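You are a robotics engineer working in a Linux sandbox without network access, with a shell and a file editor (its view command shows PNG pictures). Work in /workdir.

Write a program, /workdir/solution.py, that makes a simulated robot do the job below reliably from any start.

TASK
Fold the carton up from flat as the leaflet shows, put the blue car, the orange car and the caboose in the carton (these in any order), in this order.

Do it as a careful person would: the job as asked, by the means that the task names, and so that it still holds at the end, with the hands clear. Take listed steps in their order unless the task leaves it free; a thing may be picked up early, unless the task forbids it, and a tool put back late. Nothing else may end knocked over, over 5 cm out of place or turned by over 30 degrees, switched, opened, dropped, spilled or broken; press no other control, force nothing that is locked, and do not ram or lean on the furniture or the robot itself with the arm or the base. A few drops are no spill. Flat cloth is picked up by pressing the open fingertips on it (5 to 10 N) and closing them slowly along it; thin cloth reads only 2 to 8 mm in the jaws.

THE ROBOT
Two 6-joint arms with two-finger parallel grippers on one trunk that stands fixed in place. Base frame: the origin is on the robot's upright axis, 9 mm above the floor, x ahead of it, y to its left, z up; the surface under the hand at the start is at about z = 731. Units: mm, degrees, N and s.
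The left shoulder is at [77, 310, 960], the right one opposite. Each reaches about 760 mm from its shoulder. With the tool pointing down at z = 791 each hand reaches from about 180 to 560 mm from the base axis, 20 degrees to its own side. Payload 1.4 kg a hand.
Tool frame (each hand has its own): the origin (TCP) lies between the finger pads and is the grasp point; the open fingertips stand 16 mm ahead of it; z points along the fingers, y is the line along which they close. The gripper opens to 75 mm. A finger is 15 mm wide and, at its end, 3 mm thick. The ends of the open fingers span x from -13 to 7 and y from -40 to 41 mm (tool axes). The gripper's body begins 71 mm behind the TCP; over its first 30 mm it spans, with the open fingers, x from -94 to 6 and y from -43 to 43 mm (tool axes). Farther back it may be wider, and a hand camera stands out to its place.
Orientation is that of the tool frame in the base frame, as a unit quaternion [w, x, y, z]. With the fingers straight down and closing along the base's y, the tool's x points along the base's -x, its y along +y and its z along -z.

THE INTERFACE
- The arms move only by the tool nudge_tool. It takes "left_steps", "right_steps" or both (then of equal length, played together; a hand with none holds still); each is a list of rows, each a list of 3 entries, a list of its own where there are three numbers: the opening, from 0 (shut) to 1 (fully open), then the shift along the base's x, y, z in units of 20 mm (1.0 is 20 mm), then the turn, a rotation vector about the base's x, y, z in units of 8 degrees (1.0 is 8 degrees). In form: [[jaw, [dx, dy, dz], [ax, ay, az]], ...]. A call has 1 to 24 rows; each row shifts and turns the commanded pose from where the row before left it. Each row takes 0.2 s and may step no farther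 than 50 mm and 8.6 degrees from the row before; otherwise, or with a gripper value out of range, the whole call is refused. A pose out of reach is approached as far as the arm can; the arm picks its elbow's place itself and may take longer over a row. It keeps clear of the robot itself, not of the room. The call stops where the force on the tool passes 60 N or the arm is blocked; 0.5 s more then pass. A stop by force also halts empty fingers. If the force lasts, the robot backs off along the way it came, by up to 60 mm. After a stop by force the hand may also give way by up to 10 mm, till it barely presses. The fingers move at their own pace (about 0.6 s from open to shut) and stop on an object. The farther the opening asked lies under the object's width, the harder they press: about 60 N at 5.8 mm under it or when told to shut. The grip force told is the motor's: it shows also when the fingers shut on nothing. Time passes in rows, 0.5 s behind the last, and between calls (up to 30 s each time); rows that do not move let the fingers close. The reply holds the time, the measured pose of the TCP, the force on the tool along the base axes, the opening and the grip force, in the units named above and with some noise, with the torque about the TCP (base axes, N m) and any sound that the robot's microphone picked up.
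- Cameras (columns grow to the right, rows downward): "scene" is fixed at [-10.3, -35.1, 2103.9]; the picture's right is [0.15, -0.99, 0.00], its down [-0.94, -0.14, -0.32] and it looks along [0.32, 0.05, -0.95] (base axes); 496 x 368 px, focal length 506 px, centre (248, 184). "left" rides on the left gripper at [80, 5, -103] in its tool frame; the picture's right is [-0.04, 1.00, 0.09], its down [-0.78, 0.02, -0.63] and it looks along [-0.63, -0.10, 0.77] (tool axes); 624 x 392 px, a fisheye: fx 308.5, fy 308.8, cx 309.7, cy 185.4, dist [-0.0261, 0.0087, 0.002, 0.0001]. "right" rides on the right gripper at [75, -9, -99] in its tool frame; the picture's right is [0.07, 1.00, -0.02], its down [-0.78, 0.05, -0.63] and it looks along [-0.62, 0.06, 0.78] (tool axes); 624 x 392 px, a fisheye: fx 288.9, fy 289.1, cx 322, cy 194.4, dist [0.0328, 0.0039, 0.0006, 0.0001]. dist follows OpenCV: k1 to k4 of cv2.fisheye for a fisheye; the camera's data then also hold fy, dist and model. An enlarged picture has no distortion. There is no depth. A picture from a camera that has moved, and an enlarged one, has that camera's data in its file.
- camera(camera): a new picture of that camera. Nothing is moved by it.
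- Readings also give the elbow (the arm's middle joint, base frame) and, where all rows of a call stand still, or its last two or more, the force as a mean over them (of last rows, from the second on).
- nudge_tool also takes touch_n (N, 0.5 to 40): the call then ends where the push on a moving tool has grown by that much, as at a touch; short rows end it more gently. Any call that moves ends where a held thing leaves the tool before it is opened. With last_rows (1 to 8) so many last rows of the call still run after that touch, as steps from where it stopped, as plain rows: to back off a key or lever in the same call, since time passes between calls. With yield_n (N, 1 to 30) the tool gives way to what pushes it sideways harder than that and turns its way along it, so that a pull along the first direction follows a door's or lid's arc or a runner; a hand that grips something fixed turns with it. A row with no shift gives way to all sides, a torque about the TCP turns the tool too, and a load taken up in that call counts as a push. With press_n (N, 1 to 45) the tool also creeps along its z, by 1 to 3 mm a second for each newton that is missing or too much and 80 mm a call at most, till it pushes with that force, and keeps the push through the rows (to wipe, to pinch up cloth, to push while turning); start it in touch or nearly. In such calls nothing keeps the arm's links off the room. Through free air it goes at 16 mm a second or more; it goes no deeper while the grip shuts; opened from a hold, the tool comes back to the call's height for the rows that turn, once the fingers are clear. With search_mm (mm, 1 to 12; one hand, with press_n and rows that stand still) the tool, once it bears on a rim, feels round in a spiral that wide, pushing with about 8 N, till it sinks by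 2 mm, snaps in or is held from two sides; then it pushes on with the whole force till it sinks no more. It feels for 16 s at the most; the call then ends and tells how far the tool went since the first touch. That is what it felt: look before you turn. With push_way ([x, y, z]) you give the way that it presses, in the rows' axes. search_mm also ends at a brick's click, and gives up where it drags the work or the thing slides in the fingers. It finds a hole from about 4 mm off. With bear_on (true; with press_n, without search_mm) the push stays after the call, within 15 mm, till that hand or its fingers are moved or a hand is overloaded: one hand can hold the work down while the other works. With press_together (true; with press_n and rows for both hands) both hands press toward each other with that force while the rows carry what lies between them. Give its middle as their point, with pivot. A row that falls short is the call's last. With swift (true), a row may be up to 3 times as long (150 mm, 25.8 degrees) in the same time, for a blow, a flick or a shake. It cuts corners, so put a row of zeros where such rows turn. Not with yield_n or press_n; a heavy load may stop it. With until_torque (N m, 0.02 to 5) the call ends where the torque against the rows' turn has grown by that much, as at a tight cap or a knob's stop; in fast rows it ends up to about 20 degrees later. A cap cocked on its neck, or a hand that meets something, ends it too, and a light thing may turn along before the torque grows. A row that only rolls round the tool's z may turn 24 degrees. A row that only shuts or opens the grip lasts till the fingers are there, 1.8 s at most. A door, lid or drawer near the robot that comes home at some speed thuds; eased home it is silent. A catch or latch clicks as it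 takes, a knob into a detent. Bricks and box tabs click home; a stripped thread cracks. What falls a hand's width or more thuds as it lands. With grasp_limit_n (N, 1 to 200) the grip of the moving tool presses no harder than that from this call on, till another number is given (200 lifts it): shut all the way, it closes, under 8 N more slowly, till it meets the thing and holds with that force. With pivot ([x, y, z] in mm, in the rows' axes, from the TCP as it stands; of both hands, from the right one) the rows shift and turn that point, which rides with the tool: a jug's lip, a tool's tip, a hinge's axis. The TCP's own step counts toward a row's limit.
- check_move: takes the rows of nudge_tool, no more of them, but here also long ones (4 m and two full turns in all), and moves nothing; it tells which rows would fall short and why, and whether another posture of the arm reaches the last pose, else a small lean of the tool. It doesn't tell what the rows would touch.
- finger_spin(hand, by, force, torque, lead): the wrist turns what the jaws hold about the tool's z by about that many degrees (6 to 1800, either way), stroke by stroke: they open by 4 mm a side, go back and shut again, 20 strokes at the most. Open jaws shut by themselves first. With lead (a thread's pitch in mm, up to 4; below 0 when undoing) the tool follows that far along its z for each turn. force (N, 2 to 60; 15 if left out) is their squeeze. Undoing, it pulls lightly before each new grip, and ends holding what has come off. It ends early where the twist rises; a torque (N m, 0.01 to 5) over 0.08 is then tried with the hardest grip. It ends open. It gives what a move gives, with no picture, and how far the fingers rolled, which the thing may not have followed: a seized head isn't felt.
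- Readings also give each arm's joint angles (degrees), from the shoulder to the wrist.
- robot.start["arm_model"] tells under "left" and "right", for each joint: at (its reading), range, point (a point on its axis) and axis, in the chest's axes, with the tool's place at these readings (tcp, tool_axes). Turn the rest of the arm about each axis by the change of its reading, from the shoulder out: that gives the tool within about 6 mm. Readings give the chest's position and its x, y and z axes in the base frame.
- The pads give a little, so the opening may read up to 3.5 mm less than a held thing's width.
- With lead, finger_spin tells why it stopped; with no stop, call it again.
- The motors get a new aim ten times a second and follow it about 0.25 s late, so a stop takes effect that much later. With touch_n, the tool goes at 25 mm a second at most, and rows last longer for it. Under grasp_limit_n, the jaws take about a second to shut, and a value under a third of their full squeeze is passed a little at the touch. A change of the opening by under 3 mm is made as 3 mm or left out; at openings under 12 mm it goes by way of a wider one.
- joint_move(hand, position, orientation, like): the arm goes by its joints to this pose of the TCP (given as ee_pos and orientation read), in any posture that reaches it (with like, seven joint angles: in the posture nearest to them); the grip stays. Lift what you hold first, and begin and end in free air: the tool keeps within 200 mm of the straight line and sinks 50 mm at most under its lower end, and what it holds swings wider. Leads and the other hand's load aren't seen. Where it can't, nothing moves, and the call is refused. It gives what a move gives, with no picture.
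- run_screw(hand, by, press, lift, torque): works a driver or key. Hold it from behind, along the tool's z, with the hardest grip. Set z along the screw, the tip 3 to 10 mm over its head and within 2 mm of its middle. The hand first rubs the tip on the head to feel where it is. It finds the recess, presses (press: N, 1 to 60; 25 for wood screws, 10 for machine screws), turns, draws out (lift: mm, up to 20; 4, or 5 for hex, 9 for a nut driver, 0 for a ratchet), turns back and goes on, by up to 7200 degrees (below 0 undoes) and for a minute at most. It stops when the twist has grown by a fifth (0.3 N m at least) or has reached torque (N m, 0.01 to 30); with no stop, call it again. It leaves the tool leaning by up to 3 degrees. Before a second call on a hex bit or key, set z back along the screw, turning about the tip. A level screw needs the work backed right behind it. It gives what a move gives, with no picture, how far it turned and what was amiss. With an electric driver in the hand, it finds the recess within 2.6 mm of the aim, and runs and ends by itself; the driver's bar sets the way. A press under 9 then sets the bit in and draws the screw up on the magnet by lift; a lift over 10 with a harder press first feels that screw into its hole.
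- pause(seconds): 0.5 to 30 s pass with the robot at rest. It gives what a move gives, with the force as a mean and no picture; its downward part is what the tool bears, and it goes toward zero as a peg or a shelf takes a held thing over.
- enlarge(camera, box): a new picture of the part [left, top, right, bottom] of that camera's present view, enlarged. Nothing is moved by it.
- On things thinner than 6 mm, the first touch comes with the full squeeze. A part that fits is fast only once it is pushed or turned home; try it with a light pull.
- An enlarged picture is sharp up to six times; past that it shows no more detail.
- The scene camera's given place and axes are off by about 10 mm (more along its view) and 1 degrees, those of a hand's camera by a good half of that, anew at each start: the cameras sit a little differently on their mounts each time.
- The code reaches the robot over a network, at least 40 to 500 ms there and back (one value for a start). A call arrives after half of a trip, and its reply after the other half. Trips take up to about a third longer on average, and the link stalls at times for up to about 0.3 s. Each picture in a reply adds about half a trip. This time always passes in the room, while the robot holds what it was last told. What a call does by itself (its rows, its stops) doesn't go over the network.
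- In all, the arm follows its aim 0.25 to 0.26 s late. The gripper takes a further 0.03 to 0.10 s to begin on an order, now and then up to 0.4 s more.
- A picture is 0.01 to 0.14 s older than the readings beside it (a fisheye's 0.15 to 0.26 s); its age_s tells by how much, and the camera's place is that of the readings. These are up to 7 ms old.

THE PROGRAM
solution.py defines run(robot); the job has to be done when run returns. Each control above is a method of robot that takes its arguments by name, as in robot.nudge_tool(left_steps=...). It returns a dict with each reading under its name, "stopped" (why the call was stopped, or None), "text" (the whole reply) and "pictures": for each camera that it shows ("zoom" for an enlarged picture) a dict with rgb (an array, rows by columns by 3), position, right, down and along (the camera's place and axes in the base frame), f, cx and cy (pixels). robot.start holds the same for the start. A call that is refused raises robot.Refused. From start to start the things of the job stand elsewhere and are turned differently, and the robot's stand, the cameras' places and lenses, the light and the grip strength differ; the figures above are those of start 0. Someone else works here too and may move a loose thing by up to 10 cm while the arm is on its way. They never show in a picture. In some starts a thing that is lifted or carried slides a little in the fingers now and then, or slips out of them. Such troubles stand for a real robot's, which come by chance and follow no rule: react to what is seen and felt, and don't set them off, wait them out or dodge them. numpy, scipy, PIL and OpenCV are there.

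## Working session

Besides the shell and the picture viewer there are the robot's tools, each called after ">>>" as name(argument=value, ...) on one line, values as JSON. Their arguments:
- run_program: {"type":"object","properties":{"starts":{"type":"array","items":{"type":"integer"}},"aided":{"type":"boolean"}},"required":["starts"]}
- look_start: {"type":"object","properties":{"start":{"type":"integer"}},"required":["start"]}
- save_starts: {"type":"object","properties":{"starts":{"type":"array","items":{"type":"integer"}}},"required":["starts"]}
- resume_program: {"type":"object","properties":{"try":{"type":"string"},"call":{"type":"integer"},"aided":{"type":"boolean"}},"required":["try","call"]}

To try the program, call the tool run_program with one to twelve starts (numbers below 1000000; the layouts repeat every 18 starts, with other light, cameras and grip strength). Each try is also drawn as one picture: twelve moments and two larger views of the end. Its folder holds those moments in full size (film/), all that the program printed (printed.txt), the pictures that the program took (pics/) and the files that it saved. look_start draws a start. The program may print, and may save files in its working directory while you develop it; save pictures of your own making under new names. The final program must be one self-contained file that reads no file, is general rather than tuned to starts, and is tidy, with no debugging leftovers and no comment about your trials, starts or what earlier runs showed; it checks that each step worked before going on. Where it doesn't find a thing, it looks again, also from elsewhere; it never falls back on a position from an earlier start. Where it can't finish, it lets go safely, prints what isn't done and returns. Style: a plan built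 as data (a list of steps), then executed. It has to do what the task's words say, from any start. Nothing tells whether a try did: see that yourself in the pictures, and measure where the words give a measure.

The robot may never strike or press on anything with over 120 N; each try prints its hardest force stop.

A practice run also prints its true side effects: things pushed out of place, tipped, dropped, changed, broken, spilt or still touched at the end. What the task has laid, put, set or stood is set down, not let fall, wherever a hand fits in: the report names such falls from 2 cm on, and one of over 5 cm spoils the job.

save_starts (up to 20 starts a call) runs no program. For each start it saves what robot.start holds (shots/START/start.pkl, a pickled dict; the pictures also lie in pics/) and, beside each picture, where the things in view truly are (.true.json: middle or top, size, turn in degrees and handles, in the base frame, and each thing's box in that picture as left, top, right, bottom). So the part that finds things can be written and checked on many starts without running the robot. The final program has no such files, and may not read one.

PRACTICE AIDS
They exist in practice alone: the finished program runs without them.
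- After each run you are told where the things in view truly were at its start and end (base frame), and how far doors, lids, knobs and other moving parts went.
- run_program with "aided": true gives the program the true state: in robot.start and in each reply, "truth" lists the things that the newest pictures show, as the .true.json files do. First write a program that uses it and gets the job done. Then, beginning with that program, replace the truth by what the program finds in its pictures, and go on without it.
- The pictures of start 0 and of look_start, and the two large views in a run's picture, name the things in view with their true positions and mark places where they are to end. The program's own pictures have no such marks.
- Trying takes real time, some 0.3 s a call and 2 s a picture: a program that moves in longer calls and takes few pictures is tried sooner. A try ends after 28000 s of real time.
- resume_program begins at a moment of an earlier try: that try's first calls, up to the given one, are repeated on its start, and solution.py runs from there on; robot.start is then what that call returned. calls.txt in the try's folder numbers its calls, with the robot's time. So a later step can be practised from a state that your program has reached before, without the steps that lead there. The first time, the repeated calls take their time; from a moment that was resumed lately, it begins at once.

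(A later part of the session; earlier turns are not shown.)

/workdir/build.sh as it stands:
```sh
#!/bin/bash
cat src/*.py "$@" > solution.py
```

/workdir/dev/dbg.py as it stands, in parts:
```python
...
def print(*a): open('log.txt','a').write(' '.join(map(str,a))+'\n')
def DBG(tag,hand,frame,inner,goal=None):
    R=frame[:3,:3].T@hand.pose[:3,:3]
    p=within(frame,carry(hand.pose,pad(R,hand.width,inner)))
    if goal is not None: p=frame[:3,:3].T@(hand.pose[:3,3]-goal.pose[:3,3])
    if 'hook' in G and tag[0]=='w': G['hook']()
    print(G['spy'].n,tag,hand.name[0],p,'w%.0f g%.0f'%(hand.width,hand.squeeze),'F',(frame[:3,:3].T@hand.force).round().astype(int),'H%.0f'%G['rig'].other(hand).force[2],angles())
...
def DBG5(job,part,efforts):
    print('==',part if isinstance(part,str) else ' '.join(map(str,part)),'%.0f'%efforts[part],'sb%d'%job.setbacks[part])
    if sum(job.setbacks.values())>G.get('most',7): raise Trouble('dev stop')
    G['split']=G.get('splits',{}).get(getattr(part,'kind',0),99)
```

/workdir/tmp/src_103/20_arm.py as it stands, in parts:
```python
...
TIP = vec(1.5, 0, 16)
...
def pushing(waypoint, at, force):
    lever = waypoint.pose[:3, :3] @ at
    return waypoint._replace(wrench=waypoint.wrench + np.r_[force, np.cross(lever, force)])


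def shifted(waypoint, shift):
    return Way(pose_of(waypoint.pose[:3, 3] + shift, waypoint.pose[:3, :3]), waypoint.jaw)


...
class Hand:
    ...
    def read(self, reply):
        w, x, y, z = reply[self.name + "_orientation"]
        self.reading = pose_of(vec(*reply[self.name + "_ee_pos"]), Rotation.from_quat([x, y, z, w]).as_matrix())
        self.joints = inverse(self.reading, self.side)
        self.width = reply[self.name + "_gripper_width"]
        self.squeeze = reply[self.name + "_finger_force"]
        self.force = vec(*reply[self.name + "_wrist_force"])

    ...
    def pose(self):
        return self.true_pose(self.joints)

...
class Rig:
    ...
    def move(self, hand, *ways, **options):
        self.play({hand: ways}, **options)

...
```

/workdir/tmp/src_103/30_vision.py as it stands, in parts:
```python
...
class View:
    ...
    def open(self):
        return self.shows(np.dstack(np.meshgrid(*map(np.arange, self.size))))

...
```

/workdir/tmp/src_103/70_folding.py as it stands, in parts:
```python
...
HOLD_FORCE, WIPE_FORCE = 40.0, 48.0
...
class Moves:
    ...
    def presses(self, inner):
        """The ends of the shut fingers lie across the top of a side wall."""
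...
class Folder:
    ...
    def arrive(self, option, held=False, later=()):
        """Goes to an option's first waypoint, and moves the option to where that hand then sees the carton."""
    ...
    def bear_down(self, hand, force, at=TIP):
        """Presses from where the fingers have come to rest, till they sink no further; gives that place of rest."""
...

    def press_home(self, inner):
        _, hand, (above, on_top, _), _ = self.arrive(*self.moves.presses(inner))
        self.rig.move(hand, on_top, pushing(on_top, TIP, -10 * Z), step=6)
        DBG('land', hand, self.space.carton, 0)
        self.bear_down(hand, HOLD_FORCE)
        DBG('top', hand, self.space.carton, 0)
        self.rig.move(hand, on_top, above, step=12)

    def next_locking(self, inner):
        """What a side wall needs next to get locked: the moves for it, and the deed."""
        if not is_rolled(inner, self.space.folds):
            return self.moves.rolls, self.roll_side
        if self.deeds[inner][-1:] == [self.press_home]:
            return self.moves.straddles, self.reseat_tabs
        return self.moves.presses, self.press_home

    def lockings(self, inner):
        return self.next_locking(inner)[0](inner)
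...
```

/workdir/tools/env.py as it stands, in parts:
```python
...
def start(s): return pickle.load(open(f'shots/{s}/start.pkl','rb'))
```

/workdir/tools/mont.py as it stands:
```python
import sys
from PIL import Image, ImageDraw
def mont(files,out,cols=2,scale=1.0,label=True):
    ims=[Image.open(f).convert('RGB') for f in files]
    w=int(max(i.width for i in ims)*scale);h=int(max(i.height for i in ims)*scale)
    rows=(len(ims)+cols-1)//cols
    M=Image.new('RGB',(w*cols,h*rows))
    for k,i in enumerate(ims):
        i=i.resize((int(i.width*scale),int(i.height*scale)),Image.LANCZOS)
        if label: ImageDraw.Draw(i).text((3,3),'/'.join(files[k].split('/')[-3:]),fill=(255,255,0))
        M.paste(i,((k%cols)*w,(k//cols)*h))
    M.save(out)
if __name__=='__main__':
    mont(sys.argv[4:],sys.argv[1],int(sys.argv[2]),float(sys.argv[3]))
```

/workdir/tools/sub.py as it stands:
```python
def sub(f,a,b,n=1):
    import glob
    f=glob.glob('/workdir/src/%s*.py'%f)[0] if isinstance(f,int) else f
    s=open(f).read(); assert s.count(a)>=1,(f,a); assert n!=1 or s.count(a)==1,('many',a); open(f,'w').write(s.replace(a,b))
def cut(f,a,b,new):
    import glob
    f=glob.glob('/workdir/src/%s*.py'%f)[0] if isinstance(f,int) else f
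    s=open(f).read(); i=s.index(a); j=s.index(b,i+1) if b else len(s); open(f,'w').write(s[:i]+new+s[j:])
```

```bash
cd /workdir && python3 - <<'E'
L=[l.split() for l in open('runs/106_start117/calls.txt')]
L=[(int(l[0]),float(l[1]),l[3]) for l in L if l[0].isdigit()]
for a,b,c in zip(L,L[1:],L[2:]):
    if a[2]=='camera' and b[2]=='nudge_tool' and c[2]=='camera': print(c[0],int(c[1]),end='; ')
E
echo; grep -n "def presses" -A22 src/70_folding.py; ls runs/106_start117/pics | grep png | sort -V | tail -50 | tr '\n' ' '
```

```text
95 160; 116 210; 141 277; 159 327; 182 373; 204 424; 228 488; 253 546; 278 601; 295 643; 321 703; 338 754; 365 811; 391 881; 408 927; 435 993; 477 1094; 498 1129; 531 1201; 550 1236; 568 1280; 595 1322; 632 1390; 667 1460; 705 1524; 
245:    def presses(self, inner):
246-        """The ends of the shut fingers lie across the top of a side wall."""
247-        frame, options = self.space.carton @ facing(inner), []
248-        for hand, y, yaw, askew, lean, tilt in product(
249-                self.rig.hands, (-40, 0, 40), (0, 180), (-40, -20, 0, 20, 40), range(-30, 31, 10), (-10, 0, 10)):
250-            on_top = way(frame, vec(-INSIDE[1] - 2, y, WALL_HEIGHT + 4), across_crease(yaw + askew, lean, tilt), 0)
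251-            cost = abs(askew) / 5 + abs(lean) / 4 + abs(tilt) + abs(y) / 20
252-            options.append(Option(cost, hand, [shifted(on_top, 30 * Z), on_top, pushing(on_top, TIP, -HOLD_FORCE * Z)]))
253-        return [best(self.space.rank(options, self.space.standing(whole_side(inner))))]
254-
255-    def in_the_way(self, moving, without=()):
256-        return np.vstack([self.space.standing(without)] + [carry(self.space.carton, points) for points in moving])
257-
258-    def pins(self, hand, moving):
259-        """The shut fingers press the floor down, clear of the card that is to move."""
260-        options = []
261-        for x, y, yaw, ahead, left in product(
262-                (-40, -15, 15, 40), (-25, 0, 25, 50, 75), (-60, -30, 0, 30, 60), (-10, 0, 12, 24, 36), (0, 12, 24, 36)):
263-            rotation = downward(yaw, ahead, -hand.side * left)
264-            pressed = way(self.space.carton, vec(x, hand.side * y, CARD), rotation, 0, force=-HOLD_FORCE * Z)
265-            options.append(Option(np.hypot(ahead, left) / 2 + np.hypot(x, y) / 10 + abs(yaw) / 30, hand, [pressed]))
266-        return [option._replace(ways=[shifted(option.ways[0], rise * Z) for rise in (12, 0)] + option.ways)
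267-                for option in self.space.rank(options, self.in_the_way(moving), enough=10)]
440_left.png 442_right.png 449_left.png 458_left.png 460_right.png 464_left.png 471_right.png 486_left.png 488_right.png 493_right.png 501_left.png 509_right.png 530_left.png 532_right.png 537_left.png 552_left.png 554_right.png 559_left.png 567_right.png 586_left.png 588_right.png 595_left.png 605_left.png 607_right.png 614_left.png 624_left.png 626_right.png 630_right.png 634_right.png 640_right.png 652_left.png 654_right.png 658_right.png 662_right.png 668_right.png 678_right.png 690_left.png 692_right.png 696_left.png 700_left.png 707_left.png 716_left.png 725_left.png 727_right.png 732_right.png 736_right.png 742_right.png 753_right.png 764_left.png 766_right.png 
```

```bash
cd /workdir && cat > solution.py <<'E'
def run(robot):
    print(robot.start['text'])
E
sed -n '477,568p' runs/106_start117/calls.txt | awk '{printf "%s %s %s; ", $1,$2,substr($4,1,3)}'; python3 tools/mont.py tmp/m.png 3 0.7 runs/106_start117/pics/{537_left,552_left,595_left,605_left,614_left,624_left}.png
```

```text
477 1094.0 cam; 478 1101.7 nud; 479 1102.1 che; 480 1105.6 nud; 481 1107.0 nud; 482 1107.3 cam; 483 1108.8 nud; 484 1110.0 nud; 485 1112.5 nud; 486 1114.1 nud; 487 1115.3 nud; 488 1116.5 nud; 489 1117.7 nud; 490 1118.7 nud; 491 1121.3 nud; 492 1121.8 che; 493 1126.0 nud; 494 1126.4 che; 495 1127.7 nud; 496 1128.0 cam; 497 1129.5 nud; 498 1129.8 cam; 499 1141.7 nud; 500 1142.1 che; 501 1145.7 nud; 502 1147.1 nud; 503 1147.4 cam; 504 1149.1 nud; 505 1150.7 nud; 506 1152.5 nud; 507 1154.7 nud; 508 1155.0 che; 509 1157.0 nud; 510 1158.5 nud; 511 1158.8 cam; 512 1160.3 nud; 513 1163.8 nud; 514 1169.7 nud; 515 1170.9 nud; 516 1173.0 nud; 517 1175.2 nud; 518 1180.9 nud; 519 1182.1 nud; 520 1184.2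 nud; 521 1185.6 nud; 522 1187.8 nud; 523 1190.5 nud; 524 1192.5 nud; 525 1193.0 che; 526 1195.8 nud; 527 1196.3 che; 528 1199.0 nud; 529 1199.3 cam; 530 1200.8 nud; 531 1201.1 cam; 532 1203.9 che; 533 1207.5 nud; 534 1210.3 nud; 535 1210.6 che; 536 1214.8 nud; 537 1216.3 nud; 538 1216.7 cam; 539 1218.1 nud; 540 1219.4 nud; 541 1221.8 nud; 542 1223.2 nud; 543 1225.3 nud; 544 1225.8 che; 545 1230.0 nud; 546 1230.5 che; 547 1233.9 nud; 548 1234.2 cam; 549 1235.8 nud; 550 1236.0 cam; 551 1243.1 che; 552 1246.5 nud; 553 1246.8 che; 554 1251.0 nud; 555 1252.4 nud; 556 1252.7 cam; 557 1254.2 nud; 558 1255.4 nud; 559 1262.2 nud; 560 1266.8 nud; 561 1269.2 nud; 562 1269.7 che; 563 1274.0 nud; 564 1274.5 che; 565 1277.6 nud; 566 1278.0 cam; 567 1279.6 nud; 568 1280.0 cam; 
```

View /workdir/tmp/m.png

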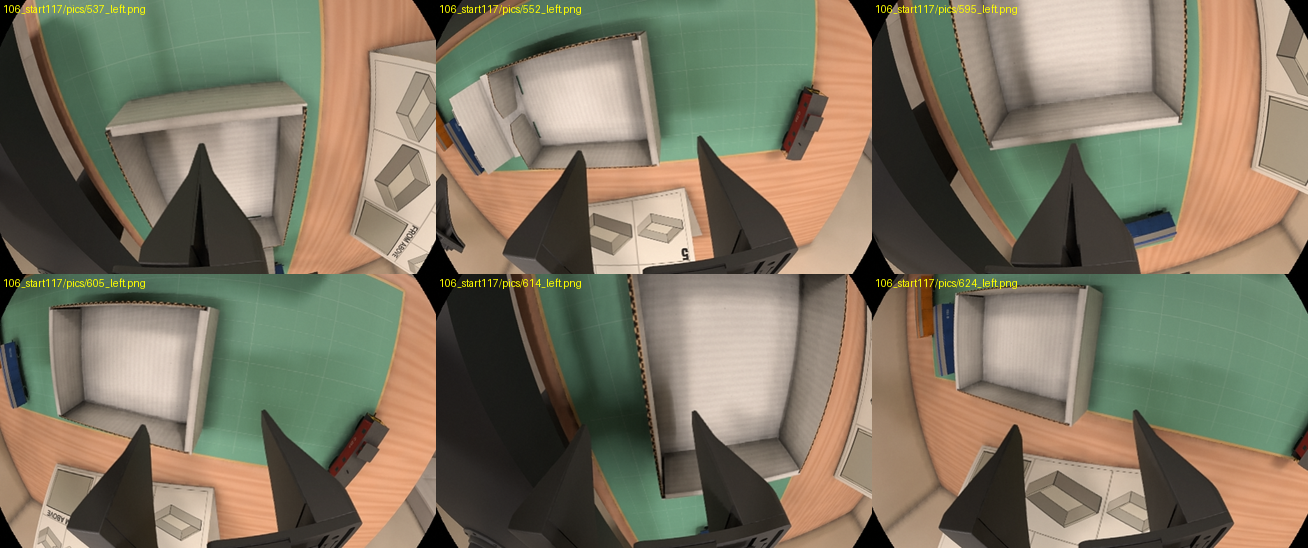

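>>> resume_program(try="106_start117", call=490, aided=true)

```text
start 117: the program ran to its end; ended at 1119 s after 0 calls; force stops 0; side effects: the hand isn't clear of stock box; picture: runs/107_start117/film.png
truly, at the start (base frame, mm): carton middle [319.0, 146.0, 752.0], turned -91.0 degrees; blue car middle [378.0, -144.0, 775.0], turned 6.0 degrees; carton inside top [323.0, 146.0, 753.0], turned -91.0 degrees; orange car middle [302.0, -242.0, 776.0], turned 10.0 degrees; caboose middle [399.0, 519.0, 774.0], turned 168.0 degrees; carton left outer wall middle [321.0, 288.0, 752.0], turned to 0.0 degrees (shut 90.0, open 0.0); carton left wall top middle [322.0, 322.0, 752.0], turned to 0.0 degrees (shut 90.0, open 0.0); carton left inner wall middle [322.0, 355.0, 752.0], turned to 0.0 degrees (shut 90.0, open 0.0); carton left front ear middle [210.0, 292.0, 752.0], turned to 0.0 degrees (shut 90.0, open 0.0); carton right wall top middle [317.0, -29.0, 752.0], turned to 0.0 degrees (shut 90.0, open 0.0); carton right outer wall middle [317.0, 5.0, 752.0], turned to 0.0 degrees (shut 90.0, open 0.0); stock box kit board middle [319.0, 142.0, 746.0], turned -89.0 degrees; carton right inner wall middle [317.0, -62.0, 752.0], turned to 0.0 degrees (shut 90.0, open 0.0); carton right front ear middle [207.0, 3.0, 752.0], turned to 0.0 degrees (shut 90.0, open 0.0); carton left back ear middle [432.0, 290.0, 752.0], turned to 0.0 degrees (shut 90.0, open 0.0); carton front wall middle [207.0, 148.0, 752.0], turned to 0.0 degrees (shut 90.0, open 0.0)
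truly, at the end (base frame, mm): carton middle [335.0, 182.0, 752.0], turned -91.0 degrees; blue car middle [378.0, -144.0, 775.0], turned 6.0 degrees; carton inside top [339.0, 182.0, 753.0], turned -91.0 degrees; orange car middle [302.0, -242.0, 776.0], turned 10.0 degrees; caboose middle [399.0, 519.0, 774.0], turned 168.0 degrees; carton left front ear middle [291.0, 290.0, 783.0], turned to 89.6 degrees (shut 90.0, open 0.0); carton left inner wall middle [337.0, 286.0, 784.0], turned to 98.0 degrees (shut 90.0, open 0.0); carton left outer wall middle [337.0, 293.0, 782.0], turned to 89.6 degrees (shut 90.0, open 0.0); carton left wall top middle [337.0, 289.0, 813.0], turned to 81.2 degrees (shut 90.0, open 0.0); carton front wall middle [252.0, 183.0, 782.0], turned to 86.6 degrees (shut 90.0, open 0.0); carton left back ear middle [382.0, 289.0, 782.0], turned to 89.7 degrees (shut 90.0, open 0.0); carton right inner wall middle [332.0, 0.0, 811.0], turned to -0.3 degrees (shut 90.0, open 0.0); stock box kit board middle [319.0, 142.0, 746.0], turned -89.0 degrees; carton right wall top middle [333.0, 14.0, 781.0], turned to 38.9 degrees (shut 90.0, open 0.0); carton back wall middle [417.0, 180.0, 782.0], turned to 89.0 degrees (shut 90.0, open 0.0); carton right back ear middle [379.0, 69.0, 782.0], turned to 83.3 degrees (shut 90.0, open 0.0)
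truly, parts that move: carton left outer wall turns from 90 (shut) to 0 (open) degrees: 0 at the start, 0 to 90.5 on the way, 89.6 at the end; carton left wall top turns from 90 (shut) to 0 (open) degrees: 0 at the start, 0 to 99.3 on the way, 81.2 at the end; carton left inner wall turns from 90 (shut) to 0 (open) degrees: 0 at the start, -0.8 to 111 on the way, 98 at the end; carton left front ear turns from 90 (shut) to 0 (open) degrees: 0 at the start, -3 to 92 on the way, 89.6 at the end; carton right wall top turns from 90 (shut) to 0 (open) degrees: 0 at the start, 0 to 39.3 on the way, 38.9 at the end; carton right outer wall turns from 90 (shut) to 0 (open) degrees: 0 at the start, 0 to 86.6 on the way, 25.6 at the end; carton right inner wall turns from 90 (shut) to 0 (open) degrees: 0 at the start, -2.5 to 4.2 on the way, -0.3 at the end; carton right front ear turns from 90 (shut) to 0 (open) degrees: 0 at the start, -3 to 89.3 on the way, 78.4 at the end
time_s: 1118.7
left_ee_pos: [298.9, 254.4, 787.3]
left_orientation: [0.053, 0.715, 0.689, -0.108]
left_wrist_force: [-1.3, -0.7, 2.6]
left_moment: [0.07, 0.04, 0.03]
left_gripper_width: 0.0
left_finger_force: 33.9
left_joint angles: [11.5, 14.3, 0.0, 136.0, 31.8, 76.4, -80.8]
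left_elbow: [143.0, 282.9, 1215.8]
right_ee_pos: [345.9, -9.4, 911.7]
right_orientation: [-0.078, -0.022, 0.984, 0.157]
right_wrist_force: [4.6, 2.1, -0.5]
right_moment: [0.05, 0.02, 0.08]
right_gripper_width: 74.7
right_finger_force: 0.2
right_joint angles: [34.3, 37.0, 0.0, 75.0, 65.7, 69.9, 32.2]
right_elbow: [207.9, -199.0, 1171.1]
left joints allow a turn about the tool's z of: [30.0, -210.0]
chest position: [0.0, 0.1, 960.0]
chest axes: [[1.0, 0.0, 0.0], [0.0, 1.0, 0.0], [0.0, 0.0, 1.0]]
```

```bash
cd /workdir && grep -h -E "^[0-9]+ (top|land) " runs/09[1-9]_*/log.txt | awk '{print}' | sed -E 's/ w[0-9]+ g[0-9]+//; s/ H-?[0-9]+//; s/ c=.*//' | cut -c1-90 | grep top | awk '{print $3,$4,$5,$6,$7,$8,$9,$10,$11,$12,$13}' | cut -c1-48 | paste - - - | head -30; grep -n "restlessness" src/50_space.py; cat > tools/looks.py <<'E'
import sys
L=[l.split() for l in open('runs/%s/calls.txt'%sys.argv[1])]
L=[(int(l[0]),float(l[1]),l[3]) for l in L if l[0].isdigit()]
import glob,re
P=sorted(glob.glob('runs/%s/pics/*.png'%sys.argv[1]),key=lambda f:int(re.findall(r'(\d+)_\w+.png',f)[0]))
cams=[l[0] for l in L if l[2] in('camera','enlarge')]; P=P[len(P)-len(cams):]
for a,b,c in zip(L,L[1:],L[2:]):
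    if a[2]=='camera' and b[2]=='nudge_tool' and c[2]=='camera': print(c[0],P[cams.index(c[0])].split('/')[-1][:-4],end='; ')
print()
E
python3 tools/looks.py 106_start112; python3 tools/looks.py 106_start115; python3 tools/looks.py 103_start101
```

```text
l [ -3.3 -102. 54.4] F [ 0 0 29] riw=89	l [ -6.8 108.8 54.7] F [ 3 -1 24] liw=91	l [ -4.2 105.3 55.5] F [ 2 -1 30] fw=88
l [ -7.6 101.1 52.8] F [-1 1 30] liw=88 lwt=92	r [ -2.8 -110.8 56.1] F [ 1 2 30] riw=88	l [ -3. 103.1 56.2] F [ 1 1 28] liw=88
l [ -4. -104.8 54.3] F [-2 -1 30] riw=88 rwt=91	l [ -1.7 104.3 55.2] F [ 1 -1 30] liw=88	r [ -43.5 -105.6 56.8] F [ 2 1 29] riw=91
r [ -4.6 -106.7 53.2] F [ 0 -2 28] riw=88	l [ -6.7 109.6 53.9] F [ 4 0 28] liw=88	r [ -2.1 -104.7 54.7] F [-1 0 29] riw=86 rwt=95
l [ -8.3 110.5 55. ] F [ 0 0 25]	l [ -9.6 103.8 57.7] F [ 3 -1 27] liw=89	l [ -4.3 -105.8 57.2] F [ 2 0 30] riw=90
l [ -6.3 108.2 52.2] F [-2 2 33] liw=90 lwt=90	r [ -7.8 -102.7 54.2] F [ 3 0 29] riw=88	l [ -2.2 103.1 59.2] F [-2 1 28] bw=86 fw=87
r [ -1.8 -106.4 54.4] F [-2 0 29] riw=87 rwt=93	l [ -7.4 103.4 59.1] F [ 0 0 24] fw=87	l [ -6.1 -105. 59. ] F [ 3 -1 29]
r [ -8.2 -108. 55. ] F [-2 0 29] bw=87	l [-43. 105.5 58.4] F [ 1 -2 29] bw=89 fw=89	l [ -1. 102.3 57.4] F [ 3 -1 27] liw=87.6
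l [ -3. -100.4 55.8] F [-2 0 29] riw=88.2 rwt=92	l [ 1. -106.5 54.7] F [ 1 -1 30] riw=89.9	l [ -3.7 103.3 55.8] F [ 2 0 28] liw=89.1
l [ -6. 108.7 54.2] F [ 2 -1 30] liw=90.0	r [ -3.4 -108.8 55.1] F [ 2 3 30] 	l [ -6.2 102.7 56.8] F [ 0 1 27] liw=88.8
r [ -41.6 -109.4 56.9] F [-1 2 30] riw=90.8 rwt=	r [ -6.2 -105.9 53.4] F [ 1 2 30] riw=89.2	l [ -1.8 103.4 56.1] F [-1 0 28] liw=87.3 lwt=93
l [ 40.5 101.2 56. ] F [ 0 1 31]	l [ -2.3 -107.2 54.4] F [ 0 1 31] riw=88.4	
17:        self.random, self.restlessness = np.random.default_rng(0), 0.0
76:            extras = 40 * np.maximum(0, 1 - least / enough)**2 + self.random.uniform(0, self.restlessness, len(own))
102 124_right; 124 150_right; 146 176_right; 169 202_right; 186 221_right; 208 245_right; 224 263_right; 247 287_right; 271 313_right; 298 342_right; 324 369_right; 351 398_right; 376 425_right; 393 443_right; 420 471_right; 437 489_right; 464 517_right; 493 547_right; 510 565_right; 567 624_right; 597 655_right; 612 671_right; 642 701_right; 672 732_right; 707 768_right; 723 784_right; 741 803_right; 793 856_right; 831 895_right; 848 913_right; 885 951_right; 900 966_right; 917 983_right; 958 1025_right; 994 1061_right; 1029 1097_right; 
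84 101_right; 105 126_right; 128 152_right; 145 171_right; 168 196_right; 189 219_right; 214 246_right; 240 274_right; 265 301_right; 292 330_right; 309 348_right; 335 375_right; 363 405_right; 390 433_right; 407 451_right; 455 501_right; 473 520_right; 509 557_right; 539 588_right; 569 619_right; 605 656_right; 622 674_right; 629 681_right; 667 720_right; 704 758_right; 741 795_right; 
82 099_right; 105 126_right; 130 154_right; 154 181_right; 178 208_right; 204 236_right; 230 264_right; 260 296_right; 286 324_right; 312 351_right; 337 378_right; 355 397_right; 383 426_right; 403 447_right; 431 476_right; 477 524_right; 495 543_right; 533 583_right; 548 598_right; 606 658_right; 622 674_right; 668 722_right; 675 729_right; 692 746_right; 720 775_right; 740 795_right; 787 843_right; 806 863_right; 822 879_right; 859 917_right; 896 954_right; 931 990_right; 
```

```bash
cd /workdir && python3 tools/mont.py tmp/m.png 4 0.6 runs/106_start112/pics/{671,701,732,768,803,856,895,913}_right.png runs/106_start115/pics/{520,557,588,619}_right.png runs/103_start101/pics/{598,658,722,775}_right.png
```

```text
(no output)
```

View /workdir/tmp/m.png

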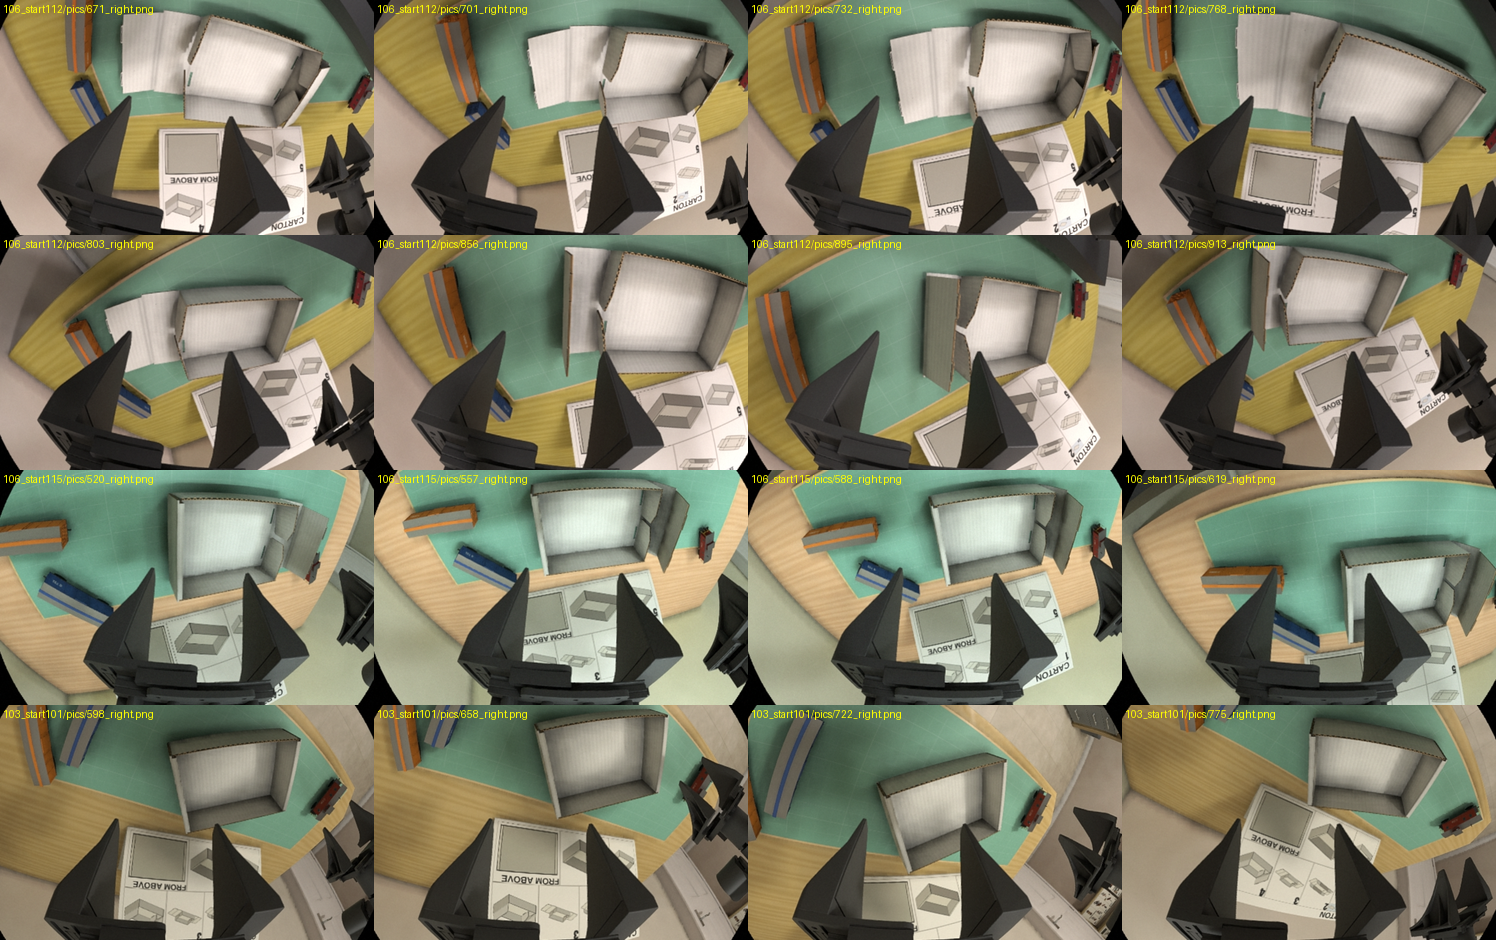

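```bash
cd /workdir && cat tools/sub.py && sed -n '1,244p' src/70_folding.py
```

```text
def sub(f,a,b,n=1):
    import glob
    f=glob.glob('/workdir/src/%s*.py'%f)[0] if isinstance(f,int) else f
    s=open(f).read(); assert s.count(a)>=1,(f,a); assert n!=1 or s.count(a)==1,('many',a); open(f,'w').write(s.replace(a,b))
def cut(f,a,b,new):
    import glob
    f=glob.glob('/workdir/src/%s*.py'%f)[0] if isinstance(f,int) else f
    s=open(f).read(); i=s.index(a); j=s.index(b,i+1) if b else len(s); open(f,'w').write(s[:i]+new+s[j:])
# ---------------------------------------------------------------- folding

HOLD_FORCE, WIPE_FORCE = 40.0, 48.0
CARD_GRIP, FULL_GRIP = 30.0, 50.0
FLAT, LIFTED = 7.0, 18.0
PINCH_SPAN = 68.0
# The opening, the inward tilt and the outer fingertip's height while the jaws close a side wall.
CLOSING = np.repeat([(35, 0, 23), (35, 6, 14), (31, 8, 15), (26, 8, 15), (20, 6, 16), (14, 3, 17), (7.5, 0, 19)], 3, 0)
EASY = 26.0


def pad(rotation, jaw, inner):
    """The lowest point of the pad that lies towards (inner = 1) or away from (-1) the frame's +x."""
    return TIP + vec(-5.5 * np.tanh(8 * rotation[2, 0]), inner * np.sign(rotation[0, 1]) * jaw / 2, 0)


def across_crease(yaw, lean, tilt=0.0):
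    """Jaws closing along the frame's x, leaning along the crease, the hand tilted inwards over it."""
    return turn(Y, tilt) @ turn(X, lean) @ downward(yaw)


def ray(angle):
    """Along a panel that has been folded this far, in the frame that faces it."""
    return vec(-cos(angle), 0, sin(angle))


def flap_edge(y, upright, roll):
    """The side flap's free edge, with the outer wall so far up and the inner wall so far rolled."""
    return (vec(-SIDE_HINGE, y, CARD / 2) + WALL_HEIGHT * ray(upright) + (INNER_HINGE - TOP_HINGE) * ray(upright + roll / 2)
            + (SIDE_EDGE - INNER_HINGE) * ray(upright + roll) - CARD / 2 * ray(upright + roll + 90))


def on_flap(frame, y, rotation, shape, jaw, inner, depth):
    """A fingertip pushing the side flap on, so far below the flap's edge."""
    heading, steepest = sum(shape), np.degrees(np.arctan2(-rotation[2, 2], rotation[0, 2]))
    push = np.interp(heading, (0, 40, 90, 160, 225, 245), (0.5, 1.5, 2.2, 3.2, 3.2, 0))
    force = push * ray(np.interp(heading, (0, 90, 160, 225, 270), (90, 180, 230, 285, 360)))
    force -= np.interp(heading, (20, 60), (1.5, 0)) * ray(shape[0] + shape[1] / 2)
    at = pad(rotation, jaw + np.interp(heading, (90, 180), (10, 0)) * (inner > 0), inner)
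    return way(frame, flap_edge(y, *shape) - depth * ray(max(heading, steepest)), rotation, jaw, at, force)


def on_wall(frame, y, rotation, angle, effort, last_jaw=34):
    """The outer pad carrying a wall round its crease; at first it lifts the edge by friction."""
    steepest = np.degrees(np.arctan2(-rotation[2, 2], rotation[0, 2]))
    jaw, depth = np.interp(angle, (30, 90), (FULL_JAW, last_jaw)), np.interp(angle, (35, 75), (11, 14))
    point = vec(-WALL_HINGE - CARD / 2 * sin(angle), y, CARD / 2) + WALL_HEIGHT * ray(angle) - depth * ray(max(angle, steepest))
    bend = np.interp(angle, (20, 45, 90, 150), (0, 3.5, 6.5, 9))
    force = bend * ray(angle + 90) - np.interp(angle, (20, 60), (5, 1)) * ray(angle)
    return way(frame, point, rotation, jaw, pad(rotation, jaw, -1), effort * force)


def splinted(frame, y, yaw, lean, upright, heading, jaw, push):
    """The jaws round the side flap down to just past its top crease, so that only this crease can bend."""
    rotation = across_crease(yaw, lean, heading - 90)
    point = vec(-SIDE_HINGE, y, CARD / 2) + (WALL_HEIGHT - 5) * ray(upright)
    return way(frame, point, rotation, jaw, pad(rotation, 0, 1), push * ray(upright + 90))


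def run_up(frame, first, gap, height=35):
    """Comes down outside an edge, so as to meet it from the side."""
    outside = shifted(first, -gap * frame[:3, 0])
    return [shifted(outside, height * Z - 8 * frame[:3, 0]), outside]


def astride(frame, y, yaw, lean, slant, jaw, height, behind=0.0, force=(0, 0, 0)):
    """The jaws round the top of a side wall, with the outer fingertip at this height and so far behind the wall."""
    rotation = across_crease(yaw, lean, slant)
    return way(frame, vec(-SIDE_HINGE - 0.5 - behind, y, height), rotation, jaw, pad(rotation, jaw, -1), force)


def over_the_ears(frame, y, yaw, lean, tilt, spare=0.0):
    """The inner fingertip holds the inner wall just above the ears; with no opening to spare, the other keeps the outer wall up."""
    height = np.interp(tilt, (-38, -22), (50, 54)) + spare * sin(tilt)
    return astride(frame, y, yaw, lean, tilt, 42 + spare, height, spare * cos(tilt), (3, 0, -3))


def ploughing(frame, y, rotation, angle, jaw, inner):
    """A fingertip under the outer wall, which it has raised to this angle."""
    point = vec(-SIDE_HINGE, y, CARD / 2) + 52 * ray(angle) + 4.5 * ray(angle - 90)
    push = np.interp(angle, (18, 28, 38, 48, 58), (0, 4, 5, 5, 4))
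    return way(frame, point, rotation, jaw, pad(rotation, jaw, inner), push * ray(angle + 90))


def mounting_flap(frame, y, yaw, lean, tilt):
    """The inner finger ploughs the outer wall upright and rides over its top onto the inner wall; the other comes down behind."""
    rotation = across_crease(yaw, lean, tilt / 2)
    ways = [ploughing(frame, y, rotation, angle, 14, 1) for angle in range(18, 59, 10)]
    outside = shifted(ways[0], -75 * frame[:3, 0] + 10 * Z)
    ways += [on_flap(frame, y, rotation, shape, jaw, 1, depth) for *shape, jaw, depth in (
        (68, 46, 14, 58), (80, 50, 14, 47), (90, 54, 40, 37), (90, 56, 75, 35))]
    return [shifted(outside, 45 * Z), outside, *ways, *[over_the_ears(frame, y, yaw, lean, tilt, spare) for spare in (33, 22, 11, 0)]]


def catching_flap(frame, y, yaw, lean, tilt, upright):
    """The open jaws come down round a flap that has sprung back curled, and the outer pad stands it up."""
    as_wall, ways = frame @ pose_of((WALL_HINGE - SIDE_HINGE) * X), []
    for angle in [*np.linspace(max(18, upright - 5), 84, 7), 92, 100, 100, 100]:
        rotation = across_crease(yaw, lean, np.interp(angle, (50, 90), (tilt / 2, tilt)))
        ways.append(ploughing(frame, y, rotation, angle, FULL_JAW, -1) if angle < 41 else on_wall(as_wall, y, rotation, angle, 1, FULL_JAW))
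    return run_up(frame, ways[0], np.interp(upright, (20, 46), (22, 9)), 60) + ways


def rolling_down(frame, y, yaw, lean, tilt):
    """The inner finger rolls the inner wall down into the carton, at first from near the top crease so that this one yields."""
    stages = [((tilt - 18) / 2, 30, 43, 0, (2, 0, -5)), (-14, 46, 33, 3, (1, 0, -3)), (-8, 39, 26, 4, (0, 0, -3))]
    return [over_the_ears(frame, y, yaw, lean, tilt)] * 2 + [astride(frame, y, yaw, lean, *stage) for stage in stages]


def closing_up(frame, y, yaw, lean):
    """The jaws close the doubled wall, rocking back on its top to lift the tabs over the floor; at last they bear down."""
    ways = [astride(frame, y, yaw, lean, slant, jaw, height, 45 * sin(slant)) for jaw, slant, height in CLOSING]
    return ways + [pushing(shifted(ways[-1], -12 * Z), TIP, -WIPE_FORCE * Z)]


def awkwardness(carton):
    """Grows as the carton lies farther from square in front of the robot."""
    return abs(carton[0, 3] - 395) / 8 + abs(carton[1, 3]) / 16 + abs(yaw_of(carton)) / 3


class Moves:
    """Works out the ways in which the hands could bend each crease, best first."""

    def __init__(self, rig, space):
        self.rig, self.space = rig, space

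    def stances(self, places, tilts):
        """Hands, places along a crease and turns of the tool to choose from."""
        return product(self.rig.hands, places, (90, -90), range(-40, 41, 10), tilts)

    def pinches(self, wall):
        """The open fingers stand astride a flat wall, from its edge to past its crease, and tilt."""
        space, options = self.space, []
        frame = space.carton @ facing(wall)
        for hand, y, yaw, lean, angle in self.stances(range(-90, 91, 30), (32, 36)):
            rotation = across_crease(yaw, lean, -2.5 if space.folds[wall] < FLAT else 0.5)
            pin, point = pad(rotation, FULL_JAW, 1), vec(PINCH_SPAN - WALL_EDGE, y, CARD)
            landed = way(frame, point, rotation, FULL_JAW, pin)
            tilted = way(frame, point, turn(Y, angle) @ rotation, FULL_JAW, pin, -HOLD_FORCE * Z)
            rim = BOARD_HALF[0] - abs(within(space.board, carry(frame, vec(-WALL_EDGE, y, 0)))[0])
            cost = abs(lean) / 2 + abs(y) / 15 + np.interp(rim, (-25, -8, 8, 18), (15, 60, 60, 0)) + 36 - angle
            options.append(Option(cost, hand, [shifted(landed, 30 * Z), landed, tilted, shifted(tilted, 37 * Z)], angle))
        return [best(space.rank(options, space.standing(with_ears(wall))))]

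    def wall_sweeps(self, wall):
        """A pad takes the lifted edge and sweeps the wall far past upright, since it springs back."""
        space, options = self.space, []
        frame = space.carton @ facing(wall)
        for hand, y, yaw, lean, tilt in self.stances((-90, -60, -30, 0, 30, 60, 90), (-20, -10, -3)):
            start = max(14, 20 + tilt, space.folds[wall] - 12)
            stages = [(angle, 1) for angle in np.r_[start, np.linspace(start, 152, 13), 152]] + [(125, 0), (95, 0), (60, 0)]
            ways = [on_wall(frame, y, across_crease(yaw, lean, np.interp(angle, (40, 90), (tilt, tilt / 2))), angle, effort)
                    for angle, effort in stages]
            ways = run_up(frame, ways[0], 12) + ways + [shifted(ways[-1], 35 * Z)]
            options.append(Option(abs(lean) / 2 + (tilt + 20) / 2 + abs(y) / 20, hand, ways))
        moving = [rim_points(with_ears(wall), {**space.folds, wall: angle}) for angle in range(105, 151, 15)]
        return self.with_pin(space.rank(options, space.standing(with_ears(wall))), moving)

    def wall_raisings(self, wall):
        sweep = self.wall_sweeps(wall)
        return sweep if self.space.folds[wall] >= LIFTED else [max(*self.pinches(wall), sweep[0], key=cost_of)]

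    def ear_sweeps(self, ear, farthest=158):
        """The shut fingers sweep an ear in and on, so that it springs back to nearly square."""
        space, wall, options = self.space, Panel("wall", ear.x, 0), []
        start, leaning, touch = space.folds[ear], min(space.folds[wall], 70), vec(ear.x * 118, ear.y * 153, CARD / 2)
        angles = np.r_[max(start - 25, -3), np.linspace(start, farthest, 11), 115, 80, 50]
        stages = [{ear: angle, wall: np.interp(angle, (100, farthest), (leaning, 54))} for angle in angles]
        plates = [space.carton @ panel_pose(ear, folds) for folds in stages]
        pushes = [0] + [crease_torque(angle, start, 56) / 46 + 0.5 for angle in angles[1:-3]] + [0] * 3
        ridges = np.vstack([along(tip, root, 2) for tip, root in FINGER_RIDGES])
        ridges = np.vstack([ridges, ridges * (1, -1, 1)]) - TIP
        for yaw, ahead, left in product(range(-120, 121, 30), (-20, -10, 0, 12, 24, 36), (-24, -12, 0, 12, 24)):
            rotation = space.carton[:3, :3] @ downward(yaw, ahead, left)
            ways, overhang = [], []
            for plate, push in zip(plates, pushes):
                local = plate[:3, :3].T @ rotation
                finger = ridges @ local.T
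                lead = finger[finger[:, 0] * ear.x < 20, 2].max()
                ways.append(way(plate, touch - (lead + CARD / 2) * Z, local, 0, force=push * Z))
                overhang.append(lead)
            ways[0] = shifted(ways[0], 18 * cos(angles[0]) * ear.x * space.carton[:3, 0])
            lifts = [max(0, 9 - within(space.carton, carry(w.pose, TIP))[2]) for w in ways]
            ways = [w._replace(pose=shifted(w, lift * Z).pose) for w, lift in zip(ways, lifts)]
            ways = [shifted(ways[0], 45 * Z), *ways, shifted(ways[-1], 35 * Z)]
            cost = np.hypot(ahead, left) / 3 + max(overhang[4:]) / 2 + overhang[-4]
            options += [Option(cost, hand, ways) for hand in self.rig.hands]
        moving = [rim_points([ear], folds) for folds in stages[-8:-3:2]]
        return self.with_pin(space.rank(options, space.standing([ear]), enough=8), moving)

    def side_sweeps(self, outer):
        """A pad takes the side flap's lifted edge and raises the flap as a whole.

        The jaws then break the top crease, which would otherwise stay stiff and keep the tabs
        out of their slots, and stand the outer wall upright.
        """
        space, flap, options = self.space, side_flap(outer), []
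        frame = space.carton @ facing(outer)
        for hand, y, yaw, lean, tilt in self.stances((-10, 0, 10), (-30, -20)):
            rotation = across_crease(yaw, lean, tilt)
            ways = [on_flap(frame, y, rotation, shape, jaw, -1, depth) for *shape, jaw, depth in (
                *[(7, 4, 75, 15)] * 2, (14, 12, 75, 15), (22, 20, 75, 15), (30, 28, 70, 15), (42, 28, 60, 15),
                (55, 24, 48, 16), (70, 24, 40, 19), *[(90, 24, 40, 22)] * 2)]
            around = splinted(frame, y, yaw, lean, 58, 90 + tilt, 70, 0)
            ways += [shifted(around, -42 * around.pose[:3, 2]), around]
            ways += [splinted(frame, y, yaw, lean, *stage) for stage in (
                (70, 70, 40, 1), *[(70, 70, 0, 0)] * 5, (58, 80, 0, -4), (45, 90, 0, -7), (30, 100, 0, -7),
                (15, 108, 0, -8), *[(8, 116, 0, -8)] * 2, (45, 100, 0, 0), (75, 98, 0, 3), (91, 96, 0, 4),
                (70, 85, 0, 1), (48, 78, 0, 0), (48, 78, 30, 0))]
            ways = run_up(frame, ways[0], 16) + ways + [shifted(ways[-1], -80 * ways[-1].pose[:3, 2])]
            options.append(Option(abs(lean) + (tilt + 30) + abs(y) / 6, hand, ways))
        moving = [rim_points(flap, dict(zip(flap, (92, 5))))]
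        return self.team(space.rank(options, space.standing(whole_side(outer))), partial(self.clamps, walls=WALLS, moving=moving))

    def rolls(self, inner):
        """One finger rolls the inner wall over and down, and the other backs the outer wall.

        The ear of a wall that leans out would prop the inner wall up, so the other hand holds
        one wall upright till the inner wall lies over its ear, and then the other wall.
        """
        space, flap, options = self.space, side_flap(inner), []
        frame, (upright, curl) = space.carton @ facing(inner), map(space.folds.get, flap)
        for hand, *stance in self.stances((-25, 0, 25), (-38, -30, -22)):
            over = catching_flap(frame, *stance, upright) if curl > CURLED else mounting_flap(frame, *stance)
            y, _, lean, tilt = stance
            cost = abs(lean) / 2 + tilt + 38 + abs(y) / 5 + 4 * (curl > CURLED) * max(0, 98 - curl + tilt)
            options.append(Option(cost, hand, over + rolling_down(frame, *stance) + closing_up(frame, *stance[:3]), len(over)))
        moving = [rim_points(flap, dict(zip(flap, (95, roll)))) for roll in range(40, 160, 20)]
        ranked = space.rank(options, space.standing(whole_side(inner)), enough=8)
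        leaning = [wall for wall in WALLS if space.folds[wall] < 80]
        if leaning and curl < CURLED:
            return self.team(ranked, *[partial(self.clamps, walls=[wall], moving=moving) for wall in WALLS])
        if leaning or upright < 20:
            return self.team(ranked, partial(self.clamps, walls=leaning or WALLS, moving=moving))
        return self.with_pin(ranked, moving)

    def straddles(self, inner):
        """The fingers come astride a side wall that is rolled in, but whose tabs haven't found their slots."""
        frame, options = self.space.carton @ facing(inner), []
        for hand, y, yaw, lean, _ in self.stances((-25, 0, 25), [0]):
            ways = closing_up(frame, y, yaw, lean)
            options.append(Option(abs(lean) / 2 + abs(y) / 5, hand, [shifted(ways[0], 65 * Z), *ways]))
        return self.with_pin(self.space.rank(options, self.space.standing(whole_side(inner)), enough=8), [])
```

```bash
cd /workdir && python3 - <<'E'
exec(open('tools/sub.py').read())
cut(70,'    def press_home(self, inner):','    def next_locking','''    def press_home(self, inner):
        """Presses a side wall's top down level; fingers that slide off it land again a little more to the other side."""
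        across, aside = self.space.carton[:3, 1], 0.0
        for _ in range(3):
            _, hand, ways, _ = self.arrive(*self.moves.presses(inner))
            above, on_top = (shifted(w, aside * across) for w in ways[:2])
            self.rig.move(hand, on_top, pushing(on_top, TIP, -10 * Z), step=6)
            DBG('land', hand, self.space.carton, 0)
            self.bear_down(hand, HOLD_FORCE)
            DBG('top', hand, self.space.carton, 0)
            astray = hand.pose[:3, 3] - on_top.pose[:3, 3]
            self.rig.move(hand, on_top, above, step=12)
            if astray[2] > -22:
                return
            aside -= 4 * np.sign(astray @ across)

''')
E
cat dev/t1.py; sed -i "s/G.get('most',7)/G.get('most',14)/" dev/dbg.py; ./build.sh dev/dbg.py dev/t1.py; cat tools/brief.sh tools/lg.sh
```

```text
def run(robot):
    job=boot(robot,globals().get("STATE"))
    try:
        if "STATE" in globals(): job.eyes.look_over()
        job.execute()
    except Trouble as e: print("CAN'T",e)
    job.finish(); print('END',G['spy'].n,G['spy'].t)
#!/bin/bash
for r in "$@"; do echo "# $r"; grep -E "^==|LOOK|While|CAN|Not done|END|!|found|haul" runs/$r/log.txt | grep -v -E "CHECK|held thing left" | sed -E 's/ r[0-9]+ c[0-9]+ LOOK/:/; s/ t[0-9]+:/:/; s/ err( -?[0-6]){10} \|( -?[0-9]+){3}//; s/ +! [0-9]+ heard: click.*/CK/; s/[0-9]+ haul (.).*c=/haul \1/; s/ sb0//; s/While trying to [^:]*:/TROUBLE/; s/( -?[0-2])+$//; s/\[[^]]*\]//g; s/, approached as far as the arm can//; s/ \(1 is at.*//; s/; the commanded.*//;s/: (89|90|91|88) (89|90|91|88) 90 90 90 90 90 90 179 179/: box/' | cut -c1-${W:-130} | awk '/^==|CK|haul|TROUBLE/{printf "%s ",$0; next}{print}' | awk '/^== (ear|wall)[ 0-9-]*: [ 0-9-]*$/{printf "%s%s ",substr($2,1,1),$5; next}{print}'; done
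#!/bin/bash
# compact log: lg.sh RUN [from-call [to-call]]
awk -v a=${2:-0} -v b=${3:-99999} '$1+0>0{n=$1+0} n>=a&&n<=b' runs/$1/log.txt | grep -vE "hoist|down|follow" | sed 's/ c=(\([0-9]*\), \([0-9-]*\), \([0-9]*\), \([0-9-]*\))/ c\1,\2,\3,\4/; s/\.[0-9]* / /g; s/\.[0-9]*\]/]/g' | tr -s ' ' | cut -c1-${W:-125}
```

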